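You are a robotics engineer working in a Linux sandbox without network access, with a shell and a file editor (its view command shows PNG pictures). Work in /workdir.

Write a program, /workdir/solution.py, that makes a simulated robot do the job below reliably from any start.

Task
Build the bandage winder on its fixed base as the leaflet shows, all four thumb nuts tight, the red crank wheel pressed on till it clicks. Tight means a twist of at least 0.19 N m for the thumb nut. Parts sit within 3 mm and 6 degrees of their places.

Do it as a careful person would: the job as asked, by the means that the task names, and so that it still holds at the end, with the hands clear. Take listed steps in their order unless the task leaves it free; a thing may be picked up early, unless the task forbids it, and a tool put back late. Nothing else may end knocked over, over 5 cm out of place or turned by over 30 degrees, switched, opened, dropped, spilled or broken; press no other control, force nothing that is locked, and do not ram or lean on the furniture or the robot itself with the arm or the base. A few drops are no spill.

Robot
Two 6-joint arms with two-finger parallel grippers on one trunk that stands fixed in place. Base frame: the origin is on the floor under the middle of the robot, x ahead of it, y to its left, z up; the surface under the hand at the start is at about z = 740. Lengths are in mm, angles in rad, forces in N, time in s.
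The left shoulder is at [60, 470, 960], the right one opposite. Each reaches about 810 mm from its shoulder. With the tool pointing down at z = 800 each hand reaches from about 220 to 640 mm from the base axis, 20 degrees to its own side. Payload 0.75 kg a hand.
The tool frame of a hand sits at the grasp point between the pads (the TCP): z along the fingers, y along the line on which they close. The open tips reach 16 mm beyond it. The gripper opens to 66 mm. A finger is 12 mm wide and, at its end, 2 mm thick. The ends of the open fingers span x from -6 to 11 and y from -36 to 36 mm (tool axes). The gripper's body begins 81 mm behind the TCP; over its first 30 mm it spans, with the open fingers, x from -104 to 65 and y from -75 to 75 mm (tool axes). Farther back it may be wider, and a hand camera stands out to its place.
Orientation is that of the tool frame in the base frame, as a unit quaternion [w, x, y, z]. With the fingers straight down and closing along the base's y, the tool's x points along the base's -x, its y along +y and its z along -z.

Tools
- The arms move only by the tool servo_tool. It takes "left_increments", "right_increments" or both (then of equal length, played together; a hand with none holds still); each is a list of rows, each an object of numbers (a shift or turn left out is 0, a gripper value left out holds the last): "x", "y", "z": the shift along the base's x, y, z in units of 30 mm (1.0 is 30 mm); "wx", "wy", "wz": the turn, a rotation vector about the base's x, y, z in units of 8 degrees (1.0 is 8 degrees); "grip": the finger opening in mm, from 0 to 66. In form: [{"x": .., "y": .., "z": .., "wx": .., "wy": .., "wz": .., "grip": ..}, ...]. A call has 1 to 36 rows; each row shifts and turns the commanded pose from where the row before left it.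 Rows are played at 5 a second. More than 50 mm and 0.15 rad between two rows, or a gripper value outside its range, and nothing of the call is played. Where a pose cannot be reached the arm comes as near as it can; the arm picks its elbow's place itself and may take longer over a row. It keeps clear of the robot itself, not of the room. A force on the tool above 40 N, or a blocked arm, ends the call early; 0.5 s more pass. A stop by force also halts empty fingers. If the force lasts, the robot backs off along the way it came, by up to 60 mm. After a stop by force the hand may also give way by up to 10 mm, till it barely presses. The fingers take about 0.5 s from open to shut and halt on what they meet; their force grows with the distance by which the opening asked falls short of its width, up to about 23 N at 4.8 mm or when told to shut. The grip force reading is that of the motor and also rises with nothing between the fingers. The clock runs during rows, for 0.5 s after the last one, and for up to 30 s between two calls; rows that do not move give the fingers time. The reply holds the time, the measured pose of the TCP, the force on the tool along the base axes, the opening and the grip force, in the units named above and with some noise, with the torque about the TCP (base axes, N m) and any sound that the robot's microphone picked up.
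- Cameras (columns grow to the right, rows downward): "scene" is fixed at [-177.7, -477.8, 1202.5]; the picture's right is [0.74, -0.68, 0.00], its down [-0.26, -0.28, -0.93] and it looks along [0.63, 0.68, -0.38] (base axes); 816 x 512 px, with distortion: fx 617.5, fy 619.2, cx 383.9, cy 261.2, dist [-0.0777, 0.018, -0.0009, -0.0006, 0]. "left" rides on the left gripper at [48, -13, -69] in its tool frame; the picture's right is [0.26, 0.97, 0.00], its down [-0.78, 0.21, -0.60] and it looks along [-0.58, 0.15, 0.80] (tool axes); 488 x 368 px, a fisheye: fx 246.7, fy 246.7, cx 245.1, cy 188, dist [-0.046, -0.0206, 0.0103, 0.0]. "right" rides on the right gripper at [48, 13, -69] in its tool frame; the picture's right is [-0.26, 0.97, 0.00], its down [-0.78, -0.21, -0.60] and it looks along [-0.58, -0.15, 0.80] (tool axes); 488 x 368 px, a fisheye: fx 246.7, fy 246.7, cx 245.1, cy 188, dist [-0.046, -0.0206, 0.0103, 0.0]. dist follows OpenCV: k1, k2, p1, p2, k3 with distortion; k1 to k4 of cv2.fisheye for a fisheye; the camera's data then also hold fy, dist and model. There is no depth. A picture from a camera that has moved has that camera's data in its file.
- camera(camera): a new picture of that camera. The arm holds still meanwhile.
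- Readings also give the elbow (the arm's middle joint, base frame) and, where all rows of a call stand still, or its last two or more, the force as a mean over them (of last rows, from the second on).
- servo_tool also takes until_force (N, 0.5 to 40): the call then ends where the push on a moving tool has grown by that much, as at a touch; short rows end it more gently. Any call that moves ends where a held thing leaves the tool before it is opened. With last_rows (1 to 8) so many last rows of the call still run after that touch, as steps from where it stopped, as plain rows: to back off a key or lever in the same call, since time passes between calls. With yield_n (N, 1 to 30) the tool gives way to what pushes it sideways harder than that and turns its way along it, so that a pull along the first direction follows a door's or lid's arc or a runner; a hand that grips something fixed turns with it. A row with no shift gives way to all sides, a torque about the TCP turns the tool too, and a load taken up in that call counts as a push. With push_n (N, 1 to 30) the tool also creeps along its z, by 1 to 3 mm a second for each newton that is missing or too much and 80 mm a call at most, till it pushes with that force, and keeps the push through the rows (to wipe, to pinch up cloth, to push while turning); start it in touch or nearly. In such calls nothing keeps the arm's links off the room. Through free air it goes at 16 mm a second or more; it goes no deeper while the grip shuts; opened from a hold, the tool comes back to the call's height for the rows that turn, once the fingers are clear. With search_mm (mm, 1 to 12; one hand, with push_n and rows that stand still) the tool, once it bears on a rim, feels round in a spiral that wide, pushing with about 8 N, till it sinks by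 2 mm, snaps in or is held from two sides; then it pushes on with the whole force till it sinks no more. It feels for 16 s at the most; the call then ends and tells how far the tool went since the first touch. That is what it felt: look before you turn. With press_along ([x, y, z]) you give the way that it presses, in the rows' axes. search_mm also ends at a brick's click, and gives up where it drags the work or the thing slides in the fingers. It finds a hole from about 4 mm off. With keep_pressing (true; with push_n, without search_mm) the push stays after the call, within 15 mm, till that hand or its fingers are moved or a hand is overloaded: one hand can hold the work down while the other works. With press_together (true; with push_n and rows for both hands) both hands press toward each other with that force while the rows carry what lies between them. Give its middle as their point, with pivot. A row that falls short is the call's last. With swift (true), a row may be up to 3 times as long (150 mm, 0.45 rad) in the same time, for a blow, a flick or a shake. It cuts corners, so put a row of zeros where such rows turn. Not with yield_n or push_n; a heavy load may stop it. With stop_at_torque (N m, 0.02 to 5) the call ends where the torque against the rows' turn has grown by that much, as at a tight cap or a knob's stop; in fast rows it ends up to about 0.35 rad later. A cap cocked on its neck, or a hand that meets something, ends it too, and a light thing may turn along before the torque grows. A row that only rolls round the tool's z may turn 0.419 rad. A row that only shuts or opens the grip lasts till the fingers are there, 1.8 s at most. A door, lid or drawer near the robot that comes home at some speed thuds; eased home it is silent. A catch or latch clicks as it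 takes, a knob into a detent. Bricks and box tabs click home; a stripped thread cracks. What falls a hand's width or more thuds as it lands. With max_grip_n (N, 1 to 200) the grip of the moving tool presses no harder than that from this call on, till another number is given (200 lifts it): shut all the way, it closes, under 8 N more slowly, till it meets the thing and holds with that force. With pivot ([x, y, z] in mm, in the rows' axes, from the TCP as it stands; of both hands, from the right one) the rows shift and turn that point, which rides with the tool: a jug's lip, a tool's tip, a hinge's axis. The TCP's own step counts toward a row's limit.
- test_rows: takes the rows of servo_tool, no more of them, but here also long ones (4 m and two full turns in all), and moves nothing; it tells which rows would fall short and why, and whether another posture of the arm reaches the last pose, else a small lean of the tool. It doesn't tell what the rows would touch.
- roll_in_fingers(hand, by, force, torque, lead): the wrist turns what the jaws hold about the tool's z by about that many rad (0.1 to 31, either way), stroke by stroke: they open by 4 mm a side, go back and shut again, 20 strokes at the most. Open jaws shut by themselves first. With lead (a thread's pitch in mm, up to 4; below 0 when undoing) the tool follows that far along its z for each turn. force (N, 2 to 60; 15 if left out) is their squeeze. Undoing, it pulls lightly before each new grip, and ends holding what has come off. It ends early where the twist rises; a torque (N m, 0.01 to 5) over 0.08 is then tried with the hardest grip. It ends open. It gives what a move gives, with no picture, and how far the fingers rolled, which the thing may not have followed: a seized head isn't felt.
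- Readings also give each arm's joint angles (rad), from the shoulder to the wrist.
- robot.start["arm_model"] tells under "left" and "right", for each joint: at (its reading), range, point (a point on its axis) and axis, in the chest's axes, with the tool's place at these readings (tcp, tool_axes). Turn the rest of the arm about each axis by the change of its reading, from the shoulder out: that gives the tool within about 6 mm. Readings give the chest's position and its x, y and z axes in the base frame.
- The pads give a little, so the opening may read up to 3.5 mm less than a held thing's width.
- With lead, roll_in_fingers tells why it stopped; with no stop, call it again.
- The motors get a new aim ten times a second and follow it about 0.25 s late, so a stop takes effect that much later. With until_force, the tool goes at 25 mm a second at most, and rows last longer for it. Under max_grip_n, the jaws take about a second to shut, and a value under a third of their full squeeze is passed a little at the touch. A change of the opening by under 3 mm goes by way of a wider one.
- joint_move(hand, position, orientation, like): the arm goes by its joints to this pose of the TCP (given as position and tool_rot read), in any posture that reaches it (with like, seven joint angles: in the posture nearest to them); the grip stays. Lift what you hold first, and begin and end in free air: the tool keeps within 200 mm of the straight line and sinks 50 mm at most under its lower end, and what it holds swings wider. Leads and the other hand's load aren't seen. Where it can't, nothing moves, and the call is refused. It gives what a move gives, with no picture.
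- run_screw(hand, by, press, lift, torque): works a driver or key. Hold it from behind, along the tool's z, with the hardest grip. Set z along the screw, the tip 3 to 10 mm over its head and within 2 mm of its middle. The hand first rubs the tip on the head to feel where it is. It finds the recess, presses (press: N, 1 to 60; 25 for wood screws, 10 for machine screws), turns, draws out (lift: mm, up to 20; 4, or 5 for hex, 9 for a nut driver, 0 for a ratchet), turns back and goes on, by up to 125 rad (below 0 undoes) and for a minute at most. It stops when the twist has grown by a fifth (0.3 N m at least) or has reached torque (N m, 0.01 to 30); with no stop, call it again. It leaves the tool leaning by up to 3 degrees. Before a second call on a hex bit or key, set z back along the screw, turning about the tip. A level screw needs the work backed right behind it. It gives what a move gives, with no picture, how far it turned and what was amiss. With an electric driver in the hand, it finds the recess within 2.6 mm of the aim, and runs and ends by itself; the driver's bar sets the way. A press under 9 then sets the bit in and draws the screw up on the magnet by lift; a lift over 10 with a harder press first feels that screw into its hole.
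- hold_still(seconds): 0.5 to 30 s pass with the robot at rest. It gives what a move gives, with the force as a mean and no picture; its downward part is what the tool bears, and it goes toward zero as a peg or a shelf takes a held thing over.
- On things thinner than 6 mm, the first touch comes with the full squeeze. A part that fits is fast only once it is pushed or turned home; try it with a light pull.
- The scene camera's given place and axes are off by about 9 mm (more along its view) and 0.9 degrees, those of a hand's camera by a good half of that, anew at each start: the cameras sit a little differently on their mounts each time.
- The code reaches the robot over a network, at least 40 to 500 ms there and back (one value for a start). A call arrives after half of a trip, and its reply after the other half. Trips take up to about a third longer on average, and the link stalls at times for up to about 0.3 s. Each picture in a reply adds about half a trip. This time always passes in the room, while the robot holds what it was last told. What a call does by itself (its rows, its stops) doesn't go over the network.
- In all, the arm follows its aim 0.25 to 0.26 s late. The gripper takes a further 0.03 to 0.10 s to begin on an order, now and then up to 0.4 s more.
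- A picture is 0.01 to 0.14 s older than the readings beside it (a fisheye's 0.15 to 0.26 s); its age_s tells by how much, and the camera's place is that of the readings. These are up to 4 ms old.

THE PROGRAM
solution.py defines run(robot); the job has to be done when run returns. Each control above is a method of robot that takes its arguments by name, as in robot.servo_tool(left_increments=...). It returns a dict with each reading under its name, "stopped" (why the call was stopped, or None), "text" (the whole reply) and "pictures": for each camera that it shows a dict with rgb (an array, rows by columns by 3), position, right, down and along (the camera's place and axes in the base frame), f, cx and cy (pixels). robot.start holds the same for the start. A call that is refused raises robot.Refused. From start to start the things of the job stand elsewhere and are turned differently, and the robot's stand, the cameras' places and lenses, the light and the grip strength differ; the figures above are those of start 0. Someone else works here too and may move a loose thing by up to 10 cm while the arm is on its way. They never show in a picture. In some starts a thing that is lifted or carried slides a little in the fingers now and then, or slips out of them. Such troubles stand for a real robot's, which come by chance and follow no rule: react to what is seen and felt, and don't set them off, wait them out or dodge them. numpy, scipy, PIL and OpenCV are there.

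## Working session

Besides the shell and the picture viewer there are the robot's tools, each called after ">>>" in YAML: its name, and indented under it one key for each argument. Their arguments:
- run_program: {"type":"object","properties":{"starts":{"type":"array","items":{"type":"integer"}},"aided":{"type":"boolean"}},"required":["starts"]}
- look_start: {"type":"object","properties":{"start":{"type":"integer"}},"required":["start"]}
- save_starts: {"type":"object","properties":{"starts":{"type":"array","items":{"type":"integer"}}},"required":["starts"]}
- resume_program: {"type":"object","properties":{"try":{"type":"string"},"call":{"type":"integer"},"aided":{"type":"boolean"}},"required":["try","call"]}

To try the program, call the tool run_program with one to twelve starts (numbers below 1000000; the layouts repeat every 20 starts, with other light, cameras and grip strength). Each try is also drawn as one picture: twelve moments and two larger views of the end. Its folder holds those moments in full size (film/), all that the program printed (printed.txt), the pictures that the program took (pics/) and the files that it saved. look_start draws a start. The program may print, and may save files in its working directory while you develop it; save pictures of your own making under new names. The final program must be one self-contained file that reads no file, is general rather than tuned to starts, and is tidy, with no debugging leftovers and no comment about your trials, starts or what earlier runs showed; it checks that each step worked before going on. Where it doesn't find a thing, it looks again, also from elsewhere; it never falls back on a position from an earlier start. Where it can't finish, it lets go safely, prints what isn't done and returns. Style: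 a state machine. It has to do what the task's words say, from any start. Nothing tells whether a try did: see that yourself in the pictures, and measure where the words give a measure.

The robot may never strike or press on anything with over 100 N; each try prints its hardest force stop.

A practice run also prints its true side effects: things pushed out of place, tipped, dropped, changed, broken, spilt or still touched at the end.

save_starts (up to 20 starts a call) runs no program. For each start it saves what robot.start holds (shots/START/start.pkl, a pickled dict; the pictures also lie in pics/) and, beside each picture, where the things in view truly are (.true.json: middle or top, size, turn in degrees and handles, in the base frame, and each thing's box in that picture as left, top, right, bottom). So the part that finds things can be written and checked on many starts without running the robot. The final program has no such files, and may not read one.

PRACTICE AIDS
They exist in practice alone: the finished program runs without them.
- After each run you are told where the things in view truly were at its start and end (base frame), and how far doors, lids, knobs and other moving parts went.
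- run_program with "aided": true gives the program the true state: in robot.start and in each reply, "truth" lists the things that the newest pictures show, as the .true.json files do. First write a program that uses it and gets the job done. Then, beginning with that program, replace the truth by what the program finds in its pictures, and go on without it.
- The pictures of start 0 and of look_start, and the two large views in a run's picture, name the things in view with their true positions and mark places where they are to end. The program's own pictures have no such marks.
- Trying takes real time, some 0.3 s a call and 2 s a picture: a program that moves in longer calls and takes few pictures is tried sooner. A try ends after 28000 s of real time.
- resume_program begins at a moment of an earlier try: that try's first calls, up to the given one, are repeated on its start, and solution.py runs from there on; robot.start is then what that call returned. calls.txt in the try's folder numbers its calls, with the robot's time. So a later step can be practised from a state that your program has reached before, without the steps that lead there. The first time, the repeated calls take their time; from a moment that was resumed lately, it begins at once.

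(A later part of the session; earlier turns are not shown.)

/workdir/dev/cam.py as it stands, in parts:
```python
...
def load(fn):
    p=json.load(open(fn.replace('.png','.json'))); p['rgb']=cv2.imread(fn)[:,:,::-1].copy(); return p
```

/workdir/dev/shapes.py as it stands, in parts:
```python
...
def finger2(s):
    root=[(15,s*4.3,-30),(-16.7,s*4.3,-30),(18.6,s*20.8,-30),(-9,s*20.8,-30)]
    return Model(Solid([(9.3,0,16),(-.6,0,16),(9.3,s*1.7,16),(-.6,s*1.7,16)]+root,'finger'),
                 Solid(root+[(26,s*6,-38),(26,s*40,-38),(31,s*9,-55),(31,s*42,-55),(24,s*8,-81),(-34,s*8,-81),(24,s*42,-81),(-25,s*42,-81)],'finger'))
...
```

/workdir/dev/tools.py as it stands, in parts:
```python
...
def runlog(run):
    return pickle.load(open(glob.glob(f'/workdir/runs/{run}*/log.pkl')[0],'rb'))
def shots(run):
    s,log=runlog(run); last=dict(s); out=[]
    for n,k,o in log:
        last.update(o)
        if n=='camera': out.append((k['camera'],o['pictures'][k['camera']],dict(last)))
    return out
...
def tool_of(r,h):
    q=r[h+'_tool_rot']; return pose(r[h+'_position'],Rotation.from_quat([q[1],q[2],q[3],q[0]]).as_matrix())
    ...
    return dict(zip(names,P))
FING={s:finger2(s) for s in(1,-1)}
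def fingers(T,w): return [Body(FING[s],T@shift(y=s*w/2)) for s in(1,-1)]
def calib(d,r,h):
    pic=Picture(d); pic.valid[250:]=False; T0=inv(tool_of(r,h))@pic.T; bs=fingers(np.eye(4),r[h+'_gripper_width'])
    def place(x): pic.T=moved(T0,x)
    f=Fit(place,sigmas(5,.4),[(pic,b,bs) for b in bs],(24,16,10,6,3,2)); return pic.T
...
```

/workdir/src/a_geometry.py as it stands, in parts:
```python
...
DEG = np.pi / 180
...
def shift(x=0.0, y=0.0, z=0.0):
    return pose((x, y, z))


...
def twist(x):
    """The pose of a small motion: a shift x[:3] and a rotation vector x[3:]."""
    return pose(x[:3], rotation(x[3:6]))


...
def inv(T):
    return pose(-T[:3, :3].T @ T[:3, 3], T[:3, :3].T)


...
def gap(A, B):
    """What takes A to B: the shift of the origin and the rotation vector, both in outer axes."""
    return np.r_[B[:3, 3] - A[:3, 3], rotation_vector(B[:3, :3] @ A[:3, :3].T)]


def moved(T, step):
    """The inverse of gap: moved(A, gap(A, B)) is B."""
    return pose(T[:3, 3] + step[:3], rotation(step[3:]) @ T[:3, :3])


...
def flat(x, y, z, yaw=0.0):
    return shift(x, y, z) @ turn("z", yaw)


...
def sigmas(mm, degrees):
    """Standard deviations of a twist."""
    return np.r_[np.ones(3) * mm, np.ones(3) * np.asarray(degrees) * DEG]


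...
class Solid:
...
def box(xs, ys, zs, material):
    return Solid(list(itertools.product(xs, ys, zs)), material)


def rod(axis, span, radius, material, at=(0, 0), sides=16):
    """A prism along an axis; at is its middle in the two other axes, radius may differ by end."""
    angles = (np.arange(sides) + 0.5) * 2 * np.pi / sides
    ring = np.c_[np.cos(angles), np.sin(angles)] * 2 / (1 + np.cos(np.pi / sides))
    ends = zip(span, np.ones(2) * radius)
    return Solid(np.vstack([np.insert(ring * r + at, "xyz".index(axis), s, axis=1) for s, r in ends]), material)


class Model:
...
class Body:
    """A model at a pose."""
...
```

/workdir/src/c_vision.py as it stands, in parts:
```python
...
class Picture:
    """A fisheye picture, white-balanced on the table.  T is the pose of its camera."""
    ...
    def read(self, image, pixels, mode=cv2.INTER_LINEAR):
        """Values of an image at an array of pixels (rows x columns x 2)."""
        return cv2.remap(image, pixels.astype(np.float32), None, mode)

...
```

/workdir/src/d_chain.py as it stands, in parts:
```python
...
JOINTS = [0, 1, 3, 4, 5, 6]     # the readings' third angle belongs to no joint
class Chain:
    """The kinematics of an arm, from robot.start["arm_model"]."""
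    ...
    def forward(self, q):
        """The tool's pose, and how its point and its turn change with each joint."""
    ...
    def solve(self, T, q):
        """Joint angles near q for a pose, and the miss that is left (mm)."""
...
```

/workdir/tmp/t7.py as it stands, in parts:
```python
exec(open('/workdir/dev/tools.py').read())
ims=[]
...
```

View /workdir/tmp/a.png

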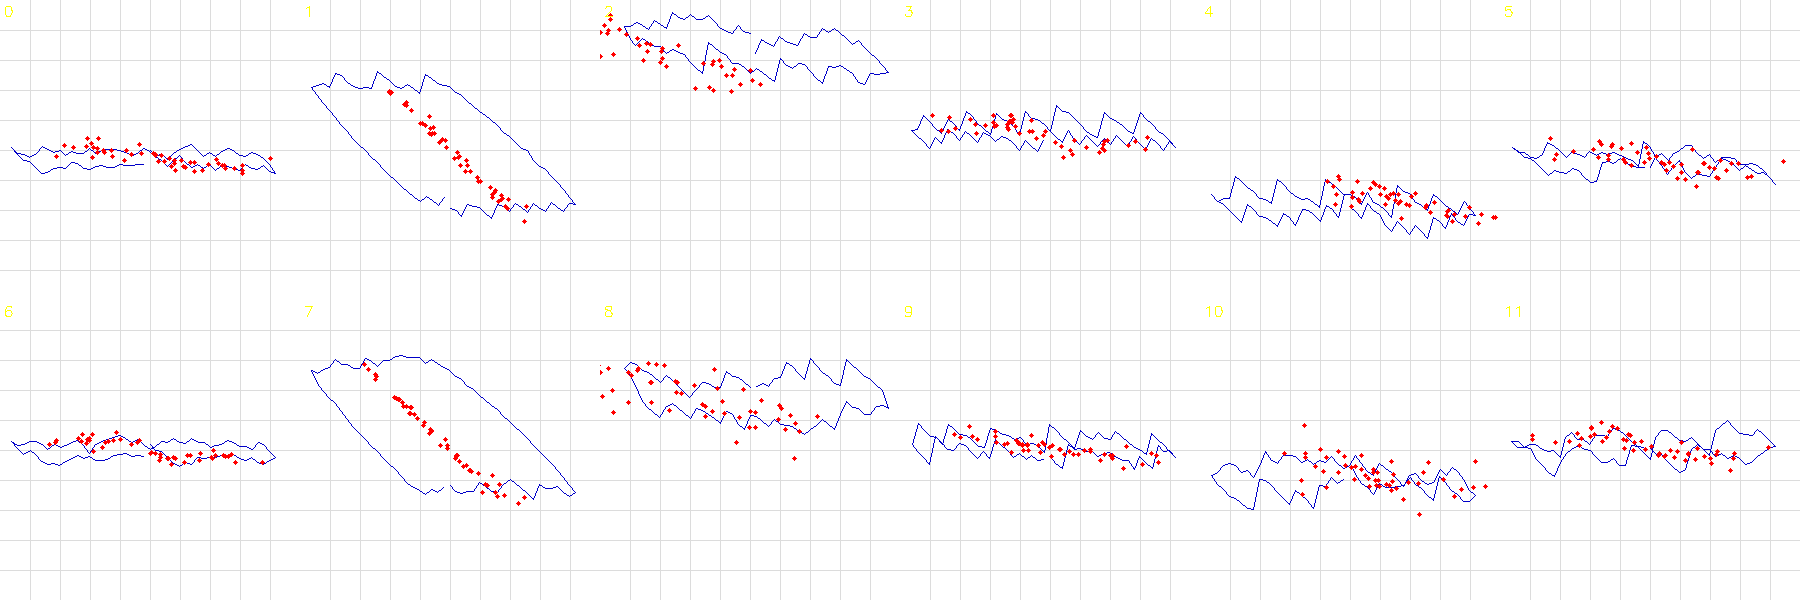

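```bash
cd /workdir; cat > src/b_models.py <<'E'


# ---------------------------------------------------------------------------------------------
# The kit.  Origins lie in the middle of the underside; rollers and spindle have theirs on the axis.
# ---------------------------------------------------------------------------------------------
TABLE = 740.0
PLATE_HEIGHT = 18.0
STUD_PLACE, STUD_HEIGHT = 70.0, 77.5
CHEEK_HEIGHT, BAR_HEIGHT, NUT_HEIGHT = 56.0, 12.0, 16.0
ROLLER_SLOTS = ((-24.0, 24.0), (-48.0, 42.0), (0.0, 42.0))      # x and floor, in the leaflet's order
NOTCH_X, NOTCH_FLOOR = 37.0, 36.0
SPINDLE_HEIGHT, SPINDLE_TIP, SPINDLE_STOP = 49.0, -103.7, -88.0
WHEEL_THICKNESS = 19.0
RACK_ROLLERS, RACK_SPINDLE = (-60.0, -20.0, 20.0), 60.0
BOTH = (-1, 1)


def holes(top):
    return [rod("z", (top - 1, top + 0.1), 3.35, "hole", (a * STUD_PLACE, 0), 12) for a in BOTH]


def cheek_solids():
    xs = (-82.9, -52.7, -43.3, -28.7, -19.3, -4.7, 4.7, 25.2, 48.8, 82.9)
    tops = (55.9, 41.9, 55.9, 23.9, 55.9, 41.9, 55.9, 35.9, 55.9)
    return [box((a, b), (-7.87, 7.87), (0.1, top), "blue") for a, b, top in zip(xs, xs[1:], tops)] + holes(55.9)


def bearing_solids():
    yield box((-11, 11), (-11.4, 11.4), (0.1, 8), "brass")
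    for a in BOTH:
        yield box((a * 5.5, a * 11), (-11.4, 11.4), (0.1, 19.2), "brass")
        for b in BOTH:
            yield box((a * 5.5, a * 15.9), (b * 8.5, b * 11.4), (0.1, 19.2), "brass")


def rack_solids():
    yield box((-17, 17), (-70, 70), (0, 3), "wood")
    for b in BOTH:
        ys = (b * 65.2, b * 74.8)
        yield box((-74.7, 74.7), ys, (0, 15.7), "wood")
        for x, a in itertools.product(RACK_ROLLERS + (RACK_SPINDLE,), BOTH):
            yield box((x + a * 6, x + a * 11.8), ys, (15, 21.7), "wood")


def finger_solids(s):
    waist = [(15, s * 4.3, -30), (-16.7, s * 4.3, -30), (18.6, s * 20.8, -30), (-9, s * 20.8, -30)]
    root = [(26, s * 6, -38), (26, s * 40, -38), (31, s * 9, -55), (31, s * 42, -55),
            (24, s * 8, -81), (-34, s * 8, -81), (24, s * 42, -81), (-25, s * 42, -81)]
    tip = [(x, y, 16) for x in (9.3, -0.6) for y in (0, s * 1.7)]
    return Solid(tip + waist, "finger"), Solid(waist + root, "finger")


PLATE = Model(box((-94.75, 94.75), (-99.75, 99.75), (0.5 - PLATE_HEIGHT, 0), "brown"),
              box((-89.2, -70.9), (-50.2, 50.2), (-1, 0.2), "label"),
              *[rod("z", (-1, 0.3), 3.85, "steel", (a * 45.4, b * 90.6), 12) for a in BOTH for b in BOTH],
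              *[rod("z", (0, STUD_HEIGHT - 0.5), 2.9, "steel", (a * STUD_PLACE, b * STUD_PLACE), 12)
                for a in BOTH for b in BOTH])
RACK = Model(*rack_solids())
FINGERS = {s: Model(*finger_solids(s)) for s in BOTH}
MODELS = dict(
    cheek=Model(*cheek_solids()),
    bar=Model(box((-82.9, 82.9), (-7.9, 7.9), (0.1, 11.95), "wood"), *holes(11.95)),
    bearing=Model(*bearing_solids()),
    nut=Model(rod("z", (0.1, 15.85), 12.3, "black", sides=20)),
    roller=Model(rod("y", (-60, 60), 6.9, "cream"), rod("y", (-76.9, 76.9), 3.85, "steel")),
    spindle=Model(rod("y", (-54.5, 54.5), 7.3, "steel"), rod("y", (-84.5, 83.6), 5, "steel"),
                  *[rod("y", (a * 54.5, a * 57.5), 8.8, "steel") for a in BOTH],
                  rod("y", (-84.5, SPINDLE_STOP), 6.85, "steel"), rod("y", (SPINDLE_STOP, SPINDLE_TIP), 3.8, "steel")),
    wheel=Model(rod("z", (0.1, WHEEL_THICKNESS), 25.9, "red", sides=24),
                rod("z", (WHEEL_THICKNESS - 1, 44), 5.6, "black", (16.8, 0))))


def fingers(tool, width):
    return [Body(FINGERS[s], tool @ shift(y=s * width / 2)) for s in BOTH]
E
python3 - <<'E'
s=open('/workdir/dev/tools.py').read()
s=s.replace("FING={s:finger2(s) for s in(1,-1)}\ndef fingers(T,w): return [Body(FING[s],T@shift(y=s*w/2)) for s in(1,-1)]\n","")
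s+='''
def truth_bodies(i):
    T={}
    for c in('scene','left','right'):
        for t in json.load(open(f'/workdir/shots/{i%20}/pics/000_{c}.true.json'))['things']: T[(t['name'],tuple(t['centre']))]=t
    return [b for b in map(truth_body,T.values()) if b]
KIND={'winder cheek':'cheek','brass bearing':'bearing','clamp bar':'bar','guide roller':'roller','winder spindle':'spindle','thumb nut':'nut','crank wheel':'wheel'}
def truth_body(t):
    k=KIND.get(t['name'])
    if not k: return None
    x,y,z=t['centre']
    T=flat(x,y,z,t['yaw'])@shift(y=10*(k=='spindle')) if k in('roller','spindle') else flat(x,y,z-t['size'][2]/2,t['yaw']+(0 if k=='wheel' else 90))
    b=Body(MODELS[k],T); b.kind=k; return b
BASES={i:(490,120) for i in range(20)}; BASES.update({0:(440,170),3:(440,70),4:(490,70),10:(440,70),16:(440,70),18:(440,70),19:(440,70)})
'''
open('/workdir/dev/tools.py','w').write(s)
E
cat > tmp/t8.py <<'E'
exec(open('/workdir/dev/tools.py').read())
out={}
for run,st in(('006_start7',7),('006_start17',17)):
    s,log=runlog(run); h='left'; ch=Chain(s,h); X=[];Y=[]
    for n,k,o in log:
        if o['tag'] in('ramp','rand','d1','d2','d3'):
            q=np.array(o[h+'_joint angles'])[JOINTS]; qc,e=ch.solve(o['C'][h],q); J=ch.forward(q)[1]
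            X.append(np.r_[qc-q,1]); Y.append(-J.T@np.r_[np.array(o[h+'_wrist_force'])/1000,o[h+'_ft_torque']])
    X,Y=np.array(X),np.array(Y); K=np.linalg.lstsq(X,Y,rcond=None)[0]; print(K.T.round(1)); print((X@K-Y).std(0))
    mount=calib(s['pictures'][h],s,h); W=[Body(PLATE,flat(*BASES[st],758))]+[b for b in truth_bodies(st) if b.kind in('cheek','bar')]
    E=np.eye(4); R=[]; qp=None
    for hh,d,r in shots(run):
        p=Picture(d); Tr=tool_of(r,h); w=r[h+'_gripper_width']; F=fingers(Tr,w); T0=Tr@E
        if not R: T0=moved(Tr,np.r_[0,0,0,np.array([1.7,3.5,1.4] if st==7 else [-3.1,-1.2,10.7])*DEG])
        def place(x):
            T=moved(T0,x); p.T=T@mount
            for b,sg in zip(F,BOTH): b.T=T@shift(y=sg*w/2)
        f=Fit(place,sigmas(6,3),[(p,b,W+F) for b in W],(24,16,10,6,3,2))
        T=p.T@inv(mount); 
        if f.shares[0]>.55: E=inv(Tr)@T
        q=np.array(r[h+'_joint angles'])[JOINTS]
        R.append(dict(q=q,Tr=Tr,T=T,share=f.shares[0],cov=f.covariance,dq=q-qp if qp is not None else q*0)); qp=q
    out[st]=R
    for r in R[:8]: g=gap(r['Tr'],r['T']); print(r['q'],g[:3].round(1),(g[3:]/DEG).round(2),round(r['share'],2),np.sqrt(np.diag(r['cov']))[:3].round(2))
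pickle.dump(out,open('tmp/kin006.pkl','wb'))
E
python3 tmp/t8.py
```

```text
[[  26.    -1.5   -1.7    9.8   -2.3    2.3   -0.1]
 [ -81.3   15.    93.3   -1.3   79.8   -0.1    1.5]
 [-155.   -49.   166.2  -19.4  167.7   10.6    2.6]
 [  16.    -0.9   -2.5   13.2   -2.1    3.8   -0. ]
 [ -84.2  -47.3  100.5  -17.5  109.3    8.7    1.5]
 [   0.1    0.     0.1    2.8    0.8    2.4   -0. ]]
[0.28 0.61 1.08 0.1  0.59 0.02]
[ 0.7   0.21  1.82 -0.2   0.77  0.02] [ 4.5  9.9 -1.6] [0.34 3.41 3.27] 0.66 [0.48 0.42 0.7 ]
[0.66 0.55 1.18 0.06 1.24 0.4 ] [4.3 7.2 1.6] [0.15 3.72 1.98] 0.78 [0.58 0.5  0.38]
[ 0.59  0.22  1.84 -0.1   0.52 -0.56] [ 5.1  9.  -3.3] [-0.45  3.85  2.89] 0.7 [0.55 0.44 0.55]
[ 0.51  0.28  1.79 -0.12  0.97 -0.17] [-0.3 15.4 -3.8] [-1.29  2.27  2.95] 0.49 [1.62 0.98 1.55]
[ 1.11  0.21  1.97 -0.73  0.94  1.83] [-5.7  4.6 -6.9] [-0.9  -1.23  2.49] 0.15 [1.39 2.64 3.67]
[0.48 0.31 1.59 0.46 0.82 0.19] [4.1 3.9 1.2] [-1.09  3.65  1.35] 0.78 [1.12 0.57 0.75]
[ 0.4   0.21  1.8   0.28  0.9  -1.17] [1.7 3.2 2.1] [-1.63  3.87  2.01] 0.73 [0.57 0.41 0.78]
[ 1.03  0.64  1.09 -0.14  1.26  1.99] [ 2.  11.5  5.7] [0.85 2.3  2.14] 0.6 [1.06 0.94 1.09]
[[ 39.7   0.1   8.7  19.1   3.2  -8.2   0.1]
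 [-41.9   4.8  88.8  11.2  95.5 -12.1   0.4]
 [-75.6 -72.9 141.8  20.5 196.6 -11.9   0.2]
 [ 18.8   0.2   2.1  13.8   0.4  -0.8   0. ]
 [-37.8 -63.4  82.8   8.7 127.1  -4.8  -0. ]
 [ -0.4   0.1  -0.7   2.9  -0.2   2.2  -0. ]]
[0.26 0.53 0.9  0.1  0.5  0.02]
[ 0.71  0.22  1.81 -0.2   0.77  0.02] [-3.3 -2.2  2.7] [-5.84  0.31  9.79] 0.74 [0.63 0.57 0.86]
[0.66 0.56 1.16 0.06 1.25 0.41] [-0.9 -3.   2.2] [-3.24  0.56 10.21] 0.78 [0.68 0.46 0.37]
[ 0.59  0.22  1.84 -0.11  0.53 -0.55] [-1.7 -0.9  5.3] [-7.    1.31  9.19] 0.74 [0.82 0.58 0.59]
[ 0.51  0.28  1.78 -0.12  0.98 -0.18] [-2.3  0.1  9. ] [-2.62 -0.46 11.85] 0.54 [0.77 1.06 1.52]
[ 1.11  0.22  1.96 -0.74  0.95  1.83] [-7.7 -1.1 -2.8] [-6.51 -0.14  8.72] 0.83 [0.49 0.77 0.81]
[0.48 0.31 1.58 0.46 0.83 0.2 ] [-12.8   3.6   5.6] [-4.27  5.62  9.65] 0.23 [3.28 1.16 1.22]
[ 0.4   0.22  1.8   0.29  0.9  -1.17] [ 0.5 -0.2  4.9] [-3.46  1.31 10.92] 0.82 [0.65 0.36 0.77]
[ 1.03  0.65  1.06 -0.14  1.28  1.98] [-3.1 -3.7 -0.1] [-3.4   1.11 10.02] 0.72 [0.56 0.47 0.77]
```

```bash
cd /workdir; cat > tmp/t9.py <<'E'
exec(open('/workdir/dev/tools.py').read())
out=pickle.load(open('tmp/kin006.pkl','rb'))
for st,R in out.items():
    s,_=runlog(f'006_start{st}'); ch=Chain(s,'left'); R=[r for r in R if r['share']>.6]; print(st,len(R))
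    def grav(q):
        T,J=ch.forward(q); Tw=T@shift(z=-100); 
        el=ch.points[2]; a=q[1]; 
        return J[2]/500
    def model(x,r,terms):
        q=r['q']; T0,J=ch.forward(q); d=np.zeros(6); i=0; tool=np.eye(4); base=np.eye(4)
        for t in terms:
            v=x[i:i+6]; i+=6
            if t=='off': d=d+v*.03
            if t=='grav': d=d+v*.03*J[2]/500
            if t=='back': d=d+v*.01*np.sign(r['dq'])
            if t=='lin': d=d+v*.02*(q-np.array([.7,.5,1.4,0,1.2,0]))
            if t=='sin': d=d+v*.02*np.sin(q)
            if t=='cos': d=d+v*.02*np.cos(q)
            if t=='tool': tool=twist(v*sigmas(5,3))
            if t=='base': base=shift(60,470,900)@twist(v*sigmas(4,.5))@shift(-60,-470,-900)
        return base@ch.forward(q+d)[0]@inv(T0)@r['Tr']@tool
    for terms in(['tool'],['off'],['off','tool'],['off','tool','base'],['off','tool','grav'],['off','tool','back'],['off','tool','lin'],['off','tool','sin','cos'],['off','tool','base','grav','back','sin','cos']):
        L=[np.linalg.cholesky(np.linalg.inv(r['cov']+np.diag(sigmas(.3,.1)**2))).T for r in R]
        f=lambda x:np.r_[np.concatenate([l@gap(model(x,r,terms),r['T']) for r,l in zip(R,L)]),x]
        x=least_squares(f,np.zeros(6*len(terms)),loss='soft_l1').x
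        g=np.array([gap(model(x,r,terms),r['T']) for r in R]); g[:,3:]/=DEG
        print(terms,(1.48*np.median(abs(g),0)).round(2),round(np.sum(f(x)**2)/len(R),1))
        if len(terms)==7 or terms==['off','tool']: print(x.reshape(-1,6))
E
python3 tmp/t9.py
```

```text
7 38
['tool'] [2.67 5.51 3.28 2.47 2.15 0.46] 705.4
['off'] [1.65 2.32 0.9  0.36 0.39 0.33] 53.8
['off', 'tool'] [1.39 1.43 1.32 0.26 0.38 0.17] 28.0
[[-0.92  0.51 -0.78  1.21  1.97  0.41]
 [-0.64  0.2  -0.31  0.01 -0.07  0.11]]
['off', 'tool', 'base'] [0.6  0.77 0.61 0.11 0.12 0.07] 4.2
['off', 'tool', 'grav'] [1.41 1.32 0.83 0.25 0.25 0.11] 17.3
['off', 'tool', 'back'] [1.01 1.35 1.12 0.32 0.33 0.21] 23.0
['off', 'tool', 'lin'] [0.87 0.95 0.7  0.19 0.22 0.11] 10.5
['off', 'tool', 'sin', 'cos'] [0.81 0.85 0.57 0.19 0.21 0.11] 9.7
['off', 'tool', 'base', 'grav', 'back', 'sin', 'cos'] [0.45 0.41 0.41 0.08 0.1  0.07] 2.7
[[-0.75  0.16 -0.23  1.34  2.16  0.07]
 [-0.17  0.03 -0.12  0.   -0.15 -0.23]
 [ 2.57  0.23  0.61  0.18 -0.25  0.18]
 [-0.   -0.15  0.03 -0.17 -0.49  0.  ]
 [-0.02 -0.01  0.01  0.    0.   -0.02]
 [ 0.27  0.29  0.19  0.17 -0.13 -0.04]
 [ 0.27 -0.31 -0.53 -0.02 -0.7   0.11]]
17 43
['tool'] [2.86 2.49 2.29 0.91 1.52 0.77] 437.6
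['off'] [3.11 1.17 2.   0.44 0.95 0.12] 34.2
['off', 'tool'] [1.57 1.04 1.59 0.26 0.43 0.09] 11.0
[[-0.24 -0.26  0.56  1.14 -1.18  0.05]
 [ 0.22 -0.07 -0.52 -0.15 -0.25 -3.14]]
['off', 'tool', 'base'] [0.42 0.34 0.69 0.08 0.14 0.06] 2.1
['off', 'tool', 'grav'] [1.3  0.99 1.33 0.17 0.39 0.09] 7.2
['off', 'tool', 'back'] [1.41 0.91 1.64 0.23 0.39 0.08] 9.8
['off', 'tool', 'lin'] [1.14 0.72 1.38 0.22 0.34 0.11] 5.3
['off', 'tool', 'sin', 'cos'] [1.12 0.77 1.35 0.23 0.35 0.13] 5.2
['off', 'tool', 'base', 'grav', 'back', 'sin', 'cos'] [0.32 0.28 0.49 0.07 0.12 0.06] 1.5
[[-0.53  0.21  0.04  1.28 -1.15  0.42]
 [-0.09  0.02 -0.26 -0.06 -0.15 -2.87]
 [-1.42  0.2  -0.05  0.43 -1.13  0.14]
 [ 0.   -0.02 -0.03  0.41  0.01  0.  ]
 [ 0.    0.05  0.03 -0.   -0.01 -0.02]
 [ 0.24  0.16  0.08 -0.14  0.15 -0.02]
 [ 0.14 -0.24 -0.24 -0.13 -0.16 -0.04]]
```

```bash
cd /workdir && ls -la . src dev runs tmp | head -100 && wc -l src/*.py dev/*.py
```

```text
.:
total 48
drwxr-xr-x  9 agent agent  4096 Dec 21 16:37 .
drwxr-xr-x 22 root  root   4096 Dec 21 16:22 ..
drwxr-xr-x  2 agent agent  4096 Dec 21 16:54 dev
drwxr-xr-x  2 agent agent  4096 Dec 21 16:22 pics
drwxr-xr-x  9 agent agent  4096 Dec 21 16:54 runs
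drwxr-xr-x 22 agent agent  4096 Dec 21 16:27 shots
-rw-r--r--  1 agent agent 10673 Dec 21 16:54 solution.py
drwxr-xr-x  2 agent agent  4096 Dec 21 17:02 src
drwxr-xr-x  3 agent agent  4096 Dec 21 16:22 start0
drwxr-xr-x  2 agent agent  4096 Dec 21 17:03 tmp

dev:
total 52
drwxr-xr-x 2 agent agent 4096 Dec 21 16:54 .
drwxr-xr-x 9 agent agent 4096 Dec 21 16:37 ..
-rw-r--r-- 1 agent agent 1435 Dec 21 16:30 cam.py
-rw-r--r-- 1 agent agent  680 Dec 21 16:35 crop.py
-rw-r--r-- 1 agent agent  594 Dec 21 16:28 e1.py
-rw-r--r-- 1 agent agent 1964 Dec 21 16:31 e2.py
-rw-r--r-- 1 agent agent 1486 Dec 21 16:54 e3.py
-rw-r--r-- 1 agent agent 1756 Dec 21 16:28 lib0.py
-rw-r--r-- 1 agent agent 1225 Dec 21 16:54 lib1.py
-rw-r--r-- 1 agent agent  715 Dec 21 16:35 mont.py
-rw-r--r-- 1 agent agent 2859 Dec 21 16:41 shapes.py
-rw-r--r-- 1 agent agent 6365 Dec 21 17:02 tools.py

runs:
total 36
drwxr-xr-x 9 agent agent 4096 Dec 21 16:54 .
drwxr-xr-x 9 agent agent 4096 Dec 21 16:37 ..
drwxr-xr-x 3 agent agent 4096 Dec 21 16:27 002_start1
drwxr-xr-x 4 agent agent 4096 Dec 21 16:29 003_start1
drwxr-xr-x 4 agent agent 4096 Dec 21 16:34 004_start0
drwxr-xr-x 4 agent agent 4096 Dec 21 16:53 005_start17
drwxr-xr-x 4 agent agent 4096 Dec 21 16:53 005_start7
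drwxr-xr-x 4 agent agent 4096 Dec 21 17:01 006_start17
drwxr-xr-x 4 agent agent 4096 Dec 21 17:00 006_start7

src:
total 36
drwxr-xr-x 2 agent agent  4096 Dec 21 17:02 .
drwxr-xr-x 9 agent agent  4096 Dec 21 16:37 ..
-rw-r--r-- 1 agent agent  5977 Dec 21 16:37 a_geometry.py
-rw-r--r-- 1 agent agent  3533 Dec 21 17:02 b_models.py
-rw-r--r-- 1 agent agent 11190 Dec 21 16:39 c_vision.py
-rw-r--r-- 1 agent agent  1985 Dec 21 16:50 d_chain.py

tmp:
total 21052
drwxr-xr-x 2 agent agent    4096 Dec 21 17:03 .
drwxr-xr-x 9 agent agent    4096 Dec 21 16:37 ..
-rw-r--r-- 1 agent agent  131624 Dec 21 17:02 a.png
-rw-r--r-- 1 agent agent 1680143 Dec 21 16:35 b.png
-rw-r--r-- 1 agent agent     910 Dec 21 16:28 c1.py
-rw-r--r-- 1 agent agent     718 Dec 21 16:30 c2.py
-rw-r--r-- 1 agent agent    1397 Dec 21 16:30 c3.py
-rw-r--r-- 1 agent agent    1112 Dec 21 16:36 c4.py
-rw-r--r-- 1 agent agent     386 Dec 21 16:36 c5.py
-rw-r--r-- 1 agent agent    8841 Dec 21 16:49 fit004.pkl
-rw-r--r-- 1 agent agent   74323 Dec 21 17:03 kin006.pkl
-rw-r--r-- 1 agent agent     767 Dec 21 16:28 lay.py
-rw-r--r-- 1 agent agent 2802461 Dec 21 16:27 m_left_0.png
-rw-r--r-- 1 agent agent 1918093 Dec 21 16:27 m_left_12.png
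-rw-r--r-- 1 agent agent 2941648 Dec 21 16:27 m_right_0.png
-rw-r--r-- 1 agent agent 1933047 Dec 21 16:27 m_right_12.png
-rw-r--r-- 1 agent agent 3010981 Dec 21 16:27 m_scene_0.png
-rw-r--r-- 1 agent agent 2963212 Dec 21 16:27 m_scene_12.png
-rw-r--r-- 1 agent agent  975163 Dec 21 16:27 m_scene_18.png
-rw-r--r-- 1 agent agent 2993236 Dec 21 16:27 m_scene_6.png
-rw-r--r-- 1 agent agent     855 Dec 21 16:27 mont.py
-rw-r--r-- 1 agent agent   13646 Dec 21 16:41 poses004.pkl
-rw-r--r-- 1 agent agent     327 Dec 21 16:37 t1.py
-rw-r--r-- 1 agent agent     638 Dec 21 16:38 t2.py
-rw-r--r-- 1 agent agent    1577 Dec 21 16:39 t3.py
-rw-r--r-- 1 agent agent    1819 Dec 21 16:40 t4.py
-rw-r--r-- 1 agent agent    2743 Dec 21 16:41 t5.py
-rw-r--r-- 1 agent agent     869 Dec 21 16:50 t6.py
-rw-r--r-- 1 agent agent    1366 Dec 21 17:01 t7.py
-rw-r--r-- 1 agent agent    1585 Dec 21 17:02 t8.py
-rw-r--r-- 1 agent agent    1717 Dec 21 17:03 t9.py
  165 src/a_geometry.py
   74 src/b_models.py
  202 src/c_vision.py
   43 src/d_chain.py
   26 dev/cam.py
   11 dev/crop.py
   11 dev/e1.py
   36 dev/e2.py
   29 dev/e3.py
   31 dev/lib0.py
   22 dev/lib1.py
   10 dev/mont.py
   44 dev/shapes.py
  100 dev/tools.py
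  804 total
```

```bash
cd /workdir && cat src/a_geometry.py src/b_models.py
```

```text
"""Builds the bandage winder on its fixed base with two soft arms and their hand cameras.

Lengths are in mm.  A pose is a 4 x 4 matrix.  The motors' readings miss the true hand by several
degrees, so every step is steered by fitting solid models of the parts to the hand pictures.
"""
import itertools

import cv2
import numpy as np
from scipy.optimize import least_squares
from scipy.spatial import ConvexHull
from scipy.spatial.transform import Rotation

# ---------------------------------------------------------------------------------------------
# Poses
# ---------------------------------------------------------------------------------------------
DEG = np.pi / 180


def pose(position=(0, 0, 0), rotation=None):
    T = np.eye(4)
    T[:3, 3] = position
    if rotation is not None:
        T[:3, :3] = rotation
    return T


def shift(x=0.0, y=0.0, z=0.0):
    return pose((x, y, z))


def rotation(vector):
    return cv2.Rodrigues(np.asarray(vector, float))[0]


def rotation_vector(R):
    return Rotation.from_matrix(R[:3, :3]).as_rotvec()


def turn(axis, degrees):
    return pose(rotation=rotation(np.eye(3)["xyz".index(axis)] * degrees * DEG))


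def twist(x):
    """The pose of a small motion: a shift x[:3] and a rotation vector x[3:]."""
    return pose(x[:3], rotation(x[3:6]))


def untwist(T):
    return np.r_[T[:3, 3], rotation_vector(T)]


def inv(T):
    return pose(-T[:3, :3].T @ T[:3, 3], T[:3, :3].T)


def apply(T, points):
    return np.asarray(points, float) @ T[:3, :3].T + T[:3, 3]


def gap(A, B):
    """What takes A to B: the shift of the origin and the rotation vector, both in outer axes."""
    return np.r_[B[:3, 3] - A[:3, 3], rotation_vector(B[:3, :3] @ A[:3, :3].T)]


def moved(T, step):
    """The inverse of gap: moved(A, gap(A, B)) is B."""
    return pose(T[:3, 3] + step[:3], rotation(step[3:]) @ T[:3, :3])


def heading(T):
    return np.arctan2(T[1, 0], T[0, 0]) / DEG


def flat(x, y, z, yaw=0.0):
    return shift(x, y, z) @ turn("z", yaw)


def norm(v):
    return float(np.linalg.norm(v))


def wrap(degrees, period=360.0):
    return (degrees + period / 2) % period - period / 2


def sigmas(mm, degrees):
    """Standard deviations of a twist."""
    return np.r_[np.ones(3) * mm, np.ones(3) * np.asarray(degrees) * DEG]


# ---------------------------------------------------------------------------------------------
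# Solid models: unions of convex solids, each of one material
# ---------------------------------------------------------------------------------------------
MATERIALS = ("other", "brown", "label", "steel", "blue", "wood", "brass", "cream", "red", "black",
             "finger", "hole")
MATERIAL = {name: i for i, name in enumerate(MATERIALS)}


class Solid:
    def __init__(self, points, material):
        self.points = np.asarray(points, float)
        self.material = MATERIAL[material]
        hull = ConvexHull(self.points)
        self.planes = hull.equations[np.unique(hull.equations.round(5) + 0.0, axis=0, return_index=True)[1]]
        edges, faces = [], []
        for i, (corners, neighbours) in enumerate(zip(hull.simplices, hull.neighbors)):
            for k, j in enumerate(neighbours):
                if j > i and hull.equations[i, :3] @ hull.equations[j, :3] < 0.9999:
                    edges.append(np.delete(corners, k))
                    faces.append(hull.equations[[i, j]])
        self.edges, self.faces = np.array(edges), np.array(faces)


def box(xs, ys, zs, material):
    return Solid(list(itertools.product(xs, ys, zs)), material)


def rod(axis, span, radius, material, at=(0, 0), sides=16):
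    """A prism along an axis; at is its middle in the two other axes, radius may differ by end."""
    angles = (np.arange(sides) + 0.5) * 2 * np.pi / sides
    ring = np.c_[np.cos(angles), np.sin(angles)] * 2 / (1 + np.cos(np.pi / sides))
    ends = zip(span, np.ones(2) * radius)
    return Solid(np.vstack([np.insert(ring * r + at, "xyz".index(axis), s, axis=1) for s, r in ends]), material)


class Model:
    def __init__(self, *solids):
        self.solids = solids
        first = np.cumsum([0] + [len(s.points) for s in solids])
        self.points = np.vstack([s.points for s in solids])
        self.edges = np.vstack([s.edges + k for s, k in zip(solids, first)])
        self.faces = np.vstack([s.faces for s in solids])
        self.edge_material = np.concatenate([[s.material] * len(s.edges) for s in solids])
        self.sharp = np.sum(self.faces[:, 0, :3] * self.faces[:, 1, :3], axis=1) < 0.6
        self.middles = np.array([s.points.mean(axis=0) for s in solids])
        self.radii = np.array([np.linalg.norm(s.points - m, axis=1).max() for s, m in zip(solids, self.middles)])

    def cast(self, origin, rays):
        """Distance, material and normal where rays from origin (model axes) first meet the model."""
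        depth = np.full(len(rays), np.inf)
        material = np.zeros(len(rays), int)
        normal = np.zeros((len(rays), 3))
        to_middle = self.middles - origin
        near = np.sum(to_middle ** 2, axis=1) - (rays @ to_middle.T) ** 2 < self.radii ** 2
        for solid, chosen in zip(self.solids, near.T):
            index = np.flatnonzero(chosen)
            if not len(index):
                continue
            slope = rays[index] @ solid.planes[:, :3].T
            t = -(solid.planes[:, :3] @ origin + solid.planes[:, 3]) / np.where(slope == 0, 1e-12, slope)
            entering = np.where(slope < 0, t, -np.inf)
            face = entering.argmax(axis=1)
            enter = entering.max(axis=1)
            hit = (enter < np.where(slope >= 0, t, np.inf).min(axis=1)) & (enter > 0) & (enter < depth[index])
            index = index[hit]
            depth[index], material[index], normal[index] = enter[hit], solid.material, solid.planes[face[hit], :3]
        return depth, material, normal


class Body:
    """A model at a pose."""

    def __init__(self, model, T):
        self.model, self.T = model, T


# ---------------------------------------------------------------------------------------------
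# The kit.  Origins lie in the middle of the underside; rollers and spindle have theirs on the axis.
# ---------------------------------------------------------------------------------------------
TABLE = 740.0
PLATE_HEIGHT = 18.0
STUD_PLACE, STUD_HEIGHT = 70.0, 77.5
CHEEK_HEIGHT, BAR_HEIGHT, NUT_HEIGHT = 56.0, 12.0, 16.0
ROLLER_SLOTS = ((-24.0, 24.0), (-48.0, 42.0), (0.0, 42.0))      # x and floor, in the leaflet's order
NOTCH_X, NOTCH_FLOOR = 37.0, 36.0
SPINDLE_HEIGHT, SPINDLE_TIP, SPINDLE_STOP = 49.0, -103.7, -88.0
WHEEL_THICKNESS = 19.0
RACK_ROLLERS, RACK_SPINDLE = (-60.0, -20.0, 20.0), 60.0
BOTH = (-1, 1)


def holes(top):
    return [rod("z", (top - 1, top + 0.1), 3.35, "hole", (a * STUD_PLACE, 0), 12) for a in BOTH]


def cheek_solids():
    xs = (-82.9, -52.7, -43.3, -28.7, -19.3, -4.7, 4.7, 25.2, 48.8, 82.9)
    tops = (55.9, 41.9, 55.9, 23.9, 55.9, 41.9, 55.9, 35.9, 55.9)
    return [box((a, b), (-7.87, 7.87), (0.1, top), "blue") for a, b, top in zip(xs, xs[1:], tops)] + holes(55.9)


def bearing_solids():
    yield box((-11, 11), (-11.4, 11.4), (0.1, 8), "brass")
    for a in BOTH:
        yield box((a * 5.5, a * 11), (-11.4, 11.4), (0.1, 19.2), "brass")
        for b in BOTH:
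            yield box((a * 5.5, a * 15.9), (b * 8.5, b * 11.4), (0.1, 19.2), "brass")


def rack_solids():
    yield box((-17, 17), (-70, 70), (0, 3), "wood")
    for b in BOTH:
        ys = (b * 65.2, b * 74.8)
        yield box((-74.7, 74.7), ys, (0, 15.7), "wood")
        for x, a in itertools.product(RACK_ROLLERS + (RACK_SPINDLE,), BOTH):
            yield box((x + a * 6, x + a * 11.8), ys, (15, 21.7), "wood")


def finger_solids(s):
    waist = [(15, s * 4.3, -30), (-16.7, s * 4.3, -30), (18.6, s * 20.8, -30), (-9, s * 20.8, -30)]
    root = [(26, s * 6, -38), (26, s * 40, -38), (31, s * 9, -55), (31, s * 42, -55),
            (24, s * 8, -81), (-34, s * 8, -81), (24, s * 42, -81), (-25, s * 42, -81)]
    tip = [(x, y, 16) for x in (9.3, -0.6) for y in (0, s * 1.7)]
    return Solid(tip + waist, "finger"), Solid(waist + root, "finger")


PLATE = Model(box((-94.75, 94.75), (-99.75, 99.75), (0.5 - PLATE_HEIGHT, 0), "brown"),
              box((-89.2, -70.9), (-50.2, 50.2), (-1, 0.2), "label"),
              *[rod("z", (-1, 0.3), 3.85, "steel", (a * 45.4, b * 90.6), 12) for a in BOTH for b in BOTH],
              *[rod("z", (0, STUD_HEIGHT - 0.5), 2.9, "steel", (a * STUD_PLACE, b * STUD_PLACE), 12)
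                for a in BOTH for b in BOTH])
RACK = Model(*rack_solids())
FINGERS = {s: Model(*finger_solids(s)) for s in BOTH}
MODELS = dict(
    cheek=Model(*cheek_solids()),
    bar=Model(box((-82.9, 82.9), (-7.9, 7.9), (0.1, 11.95), "wood"), *holes(11.95)),
    bearing=Model(*bearing_solids()),
    nut=Model(rod("z", (0.1, 15.85), 12.3, "black", sides=20)),
    roller=Model(rod("y", (-60, 60), 6.9, "cream"), rod("y", (-76.9, 76.9), 3.85, "steel")),
    spindle=Model(rod("y", (-54.5, 54.5), 7.3, "steel"), rod("y", (-84.5, 83.6), 5, "steel"),
                  *[rod("y", (a * 54.5, a * 57.5), 8.8, "steel") for a in BOTH],
                  rod("y", (-84.5, SPINDLE_STOP), 6.85, "steel"), rod("y", (SPINDLE_STOP, SPINDLE_TIP), 3.8, "steel")),
    wheel=Model(rod("z", (0.1, WHEEL_THICKNESS), 25.9, "red", sides=24),
                rod("z", (WHEEL_THICKNESS - 1, 44), 5.6, "black", (16.8, 0))))


def fingers(tool, width):
    return [Body(FINGERS[s], tool @ shift(y=s * width / 2)) for s in BOTH]
```

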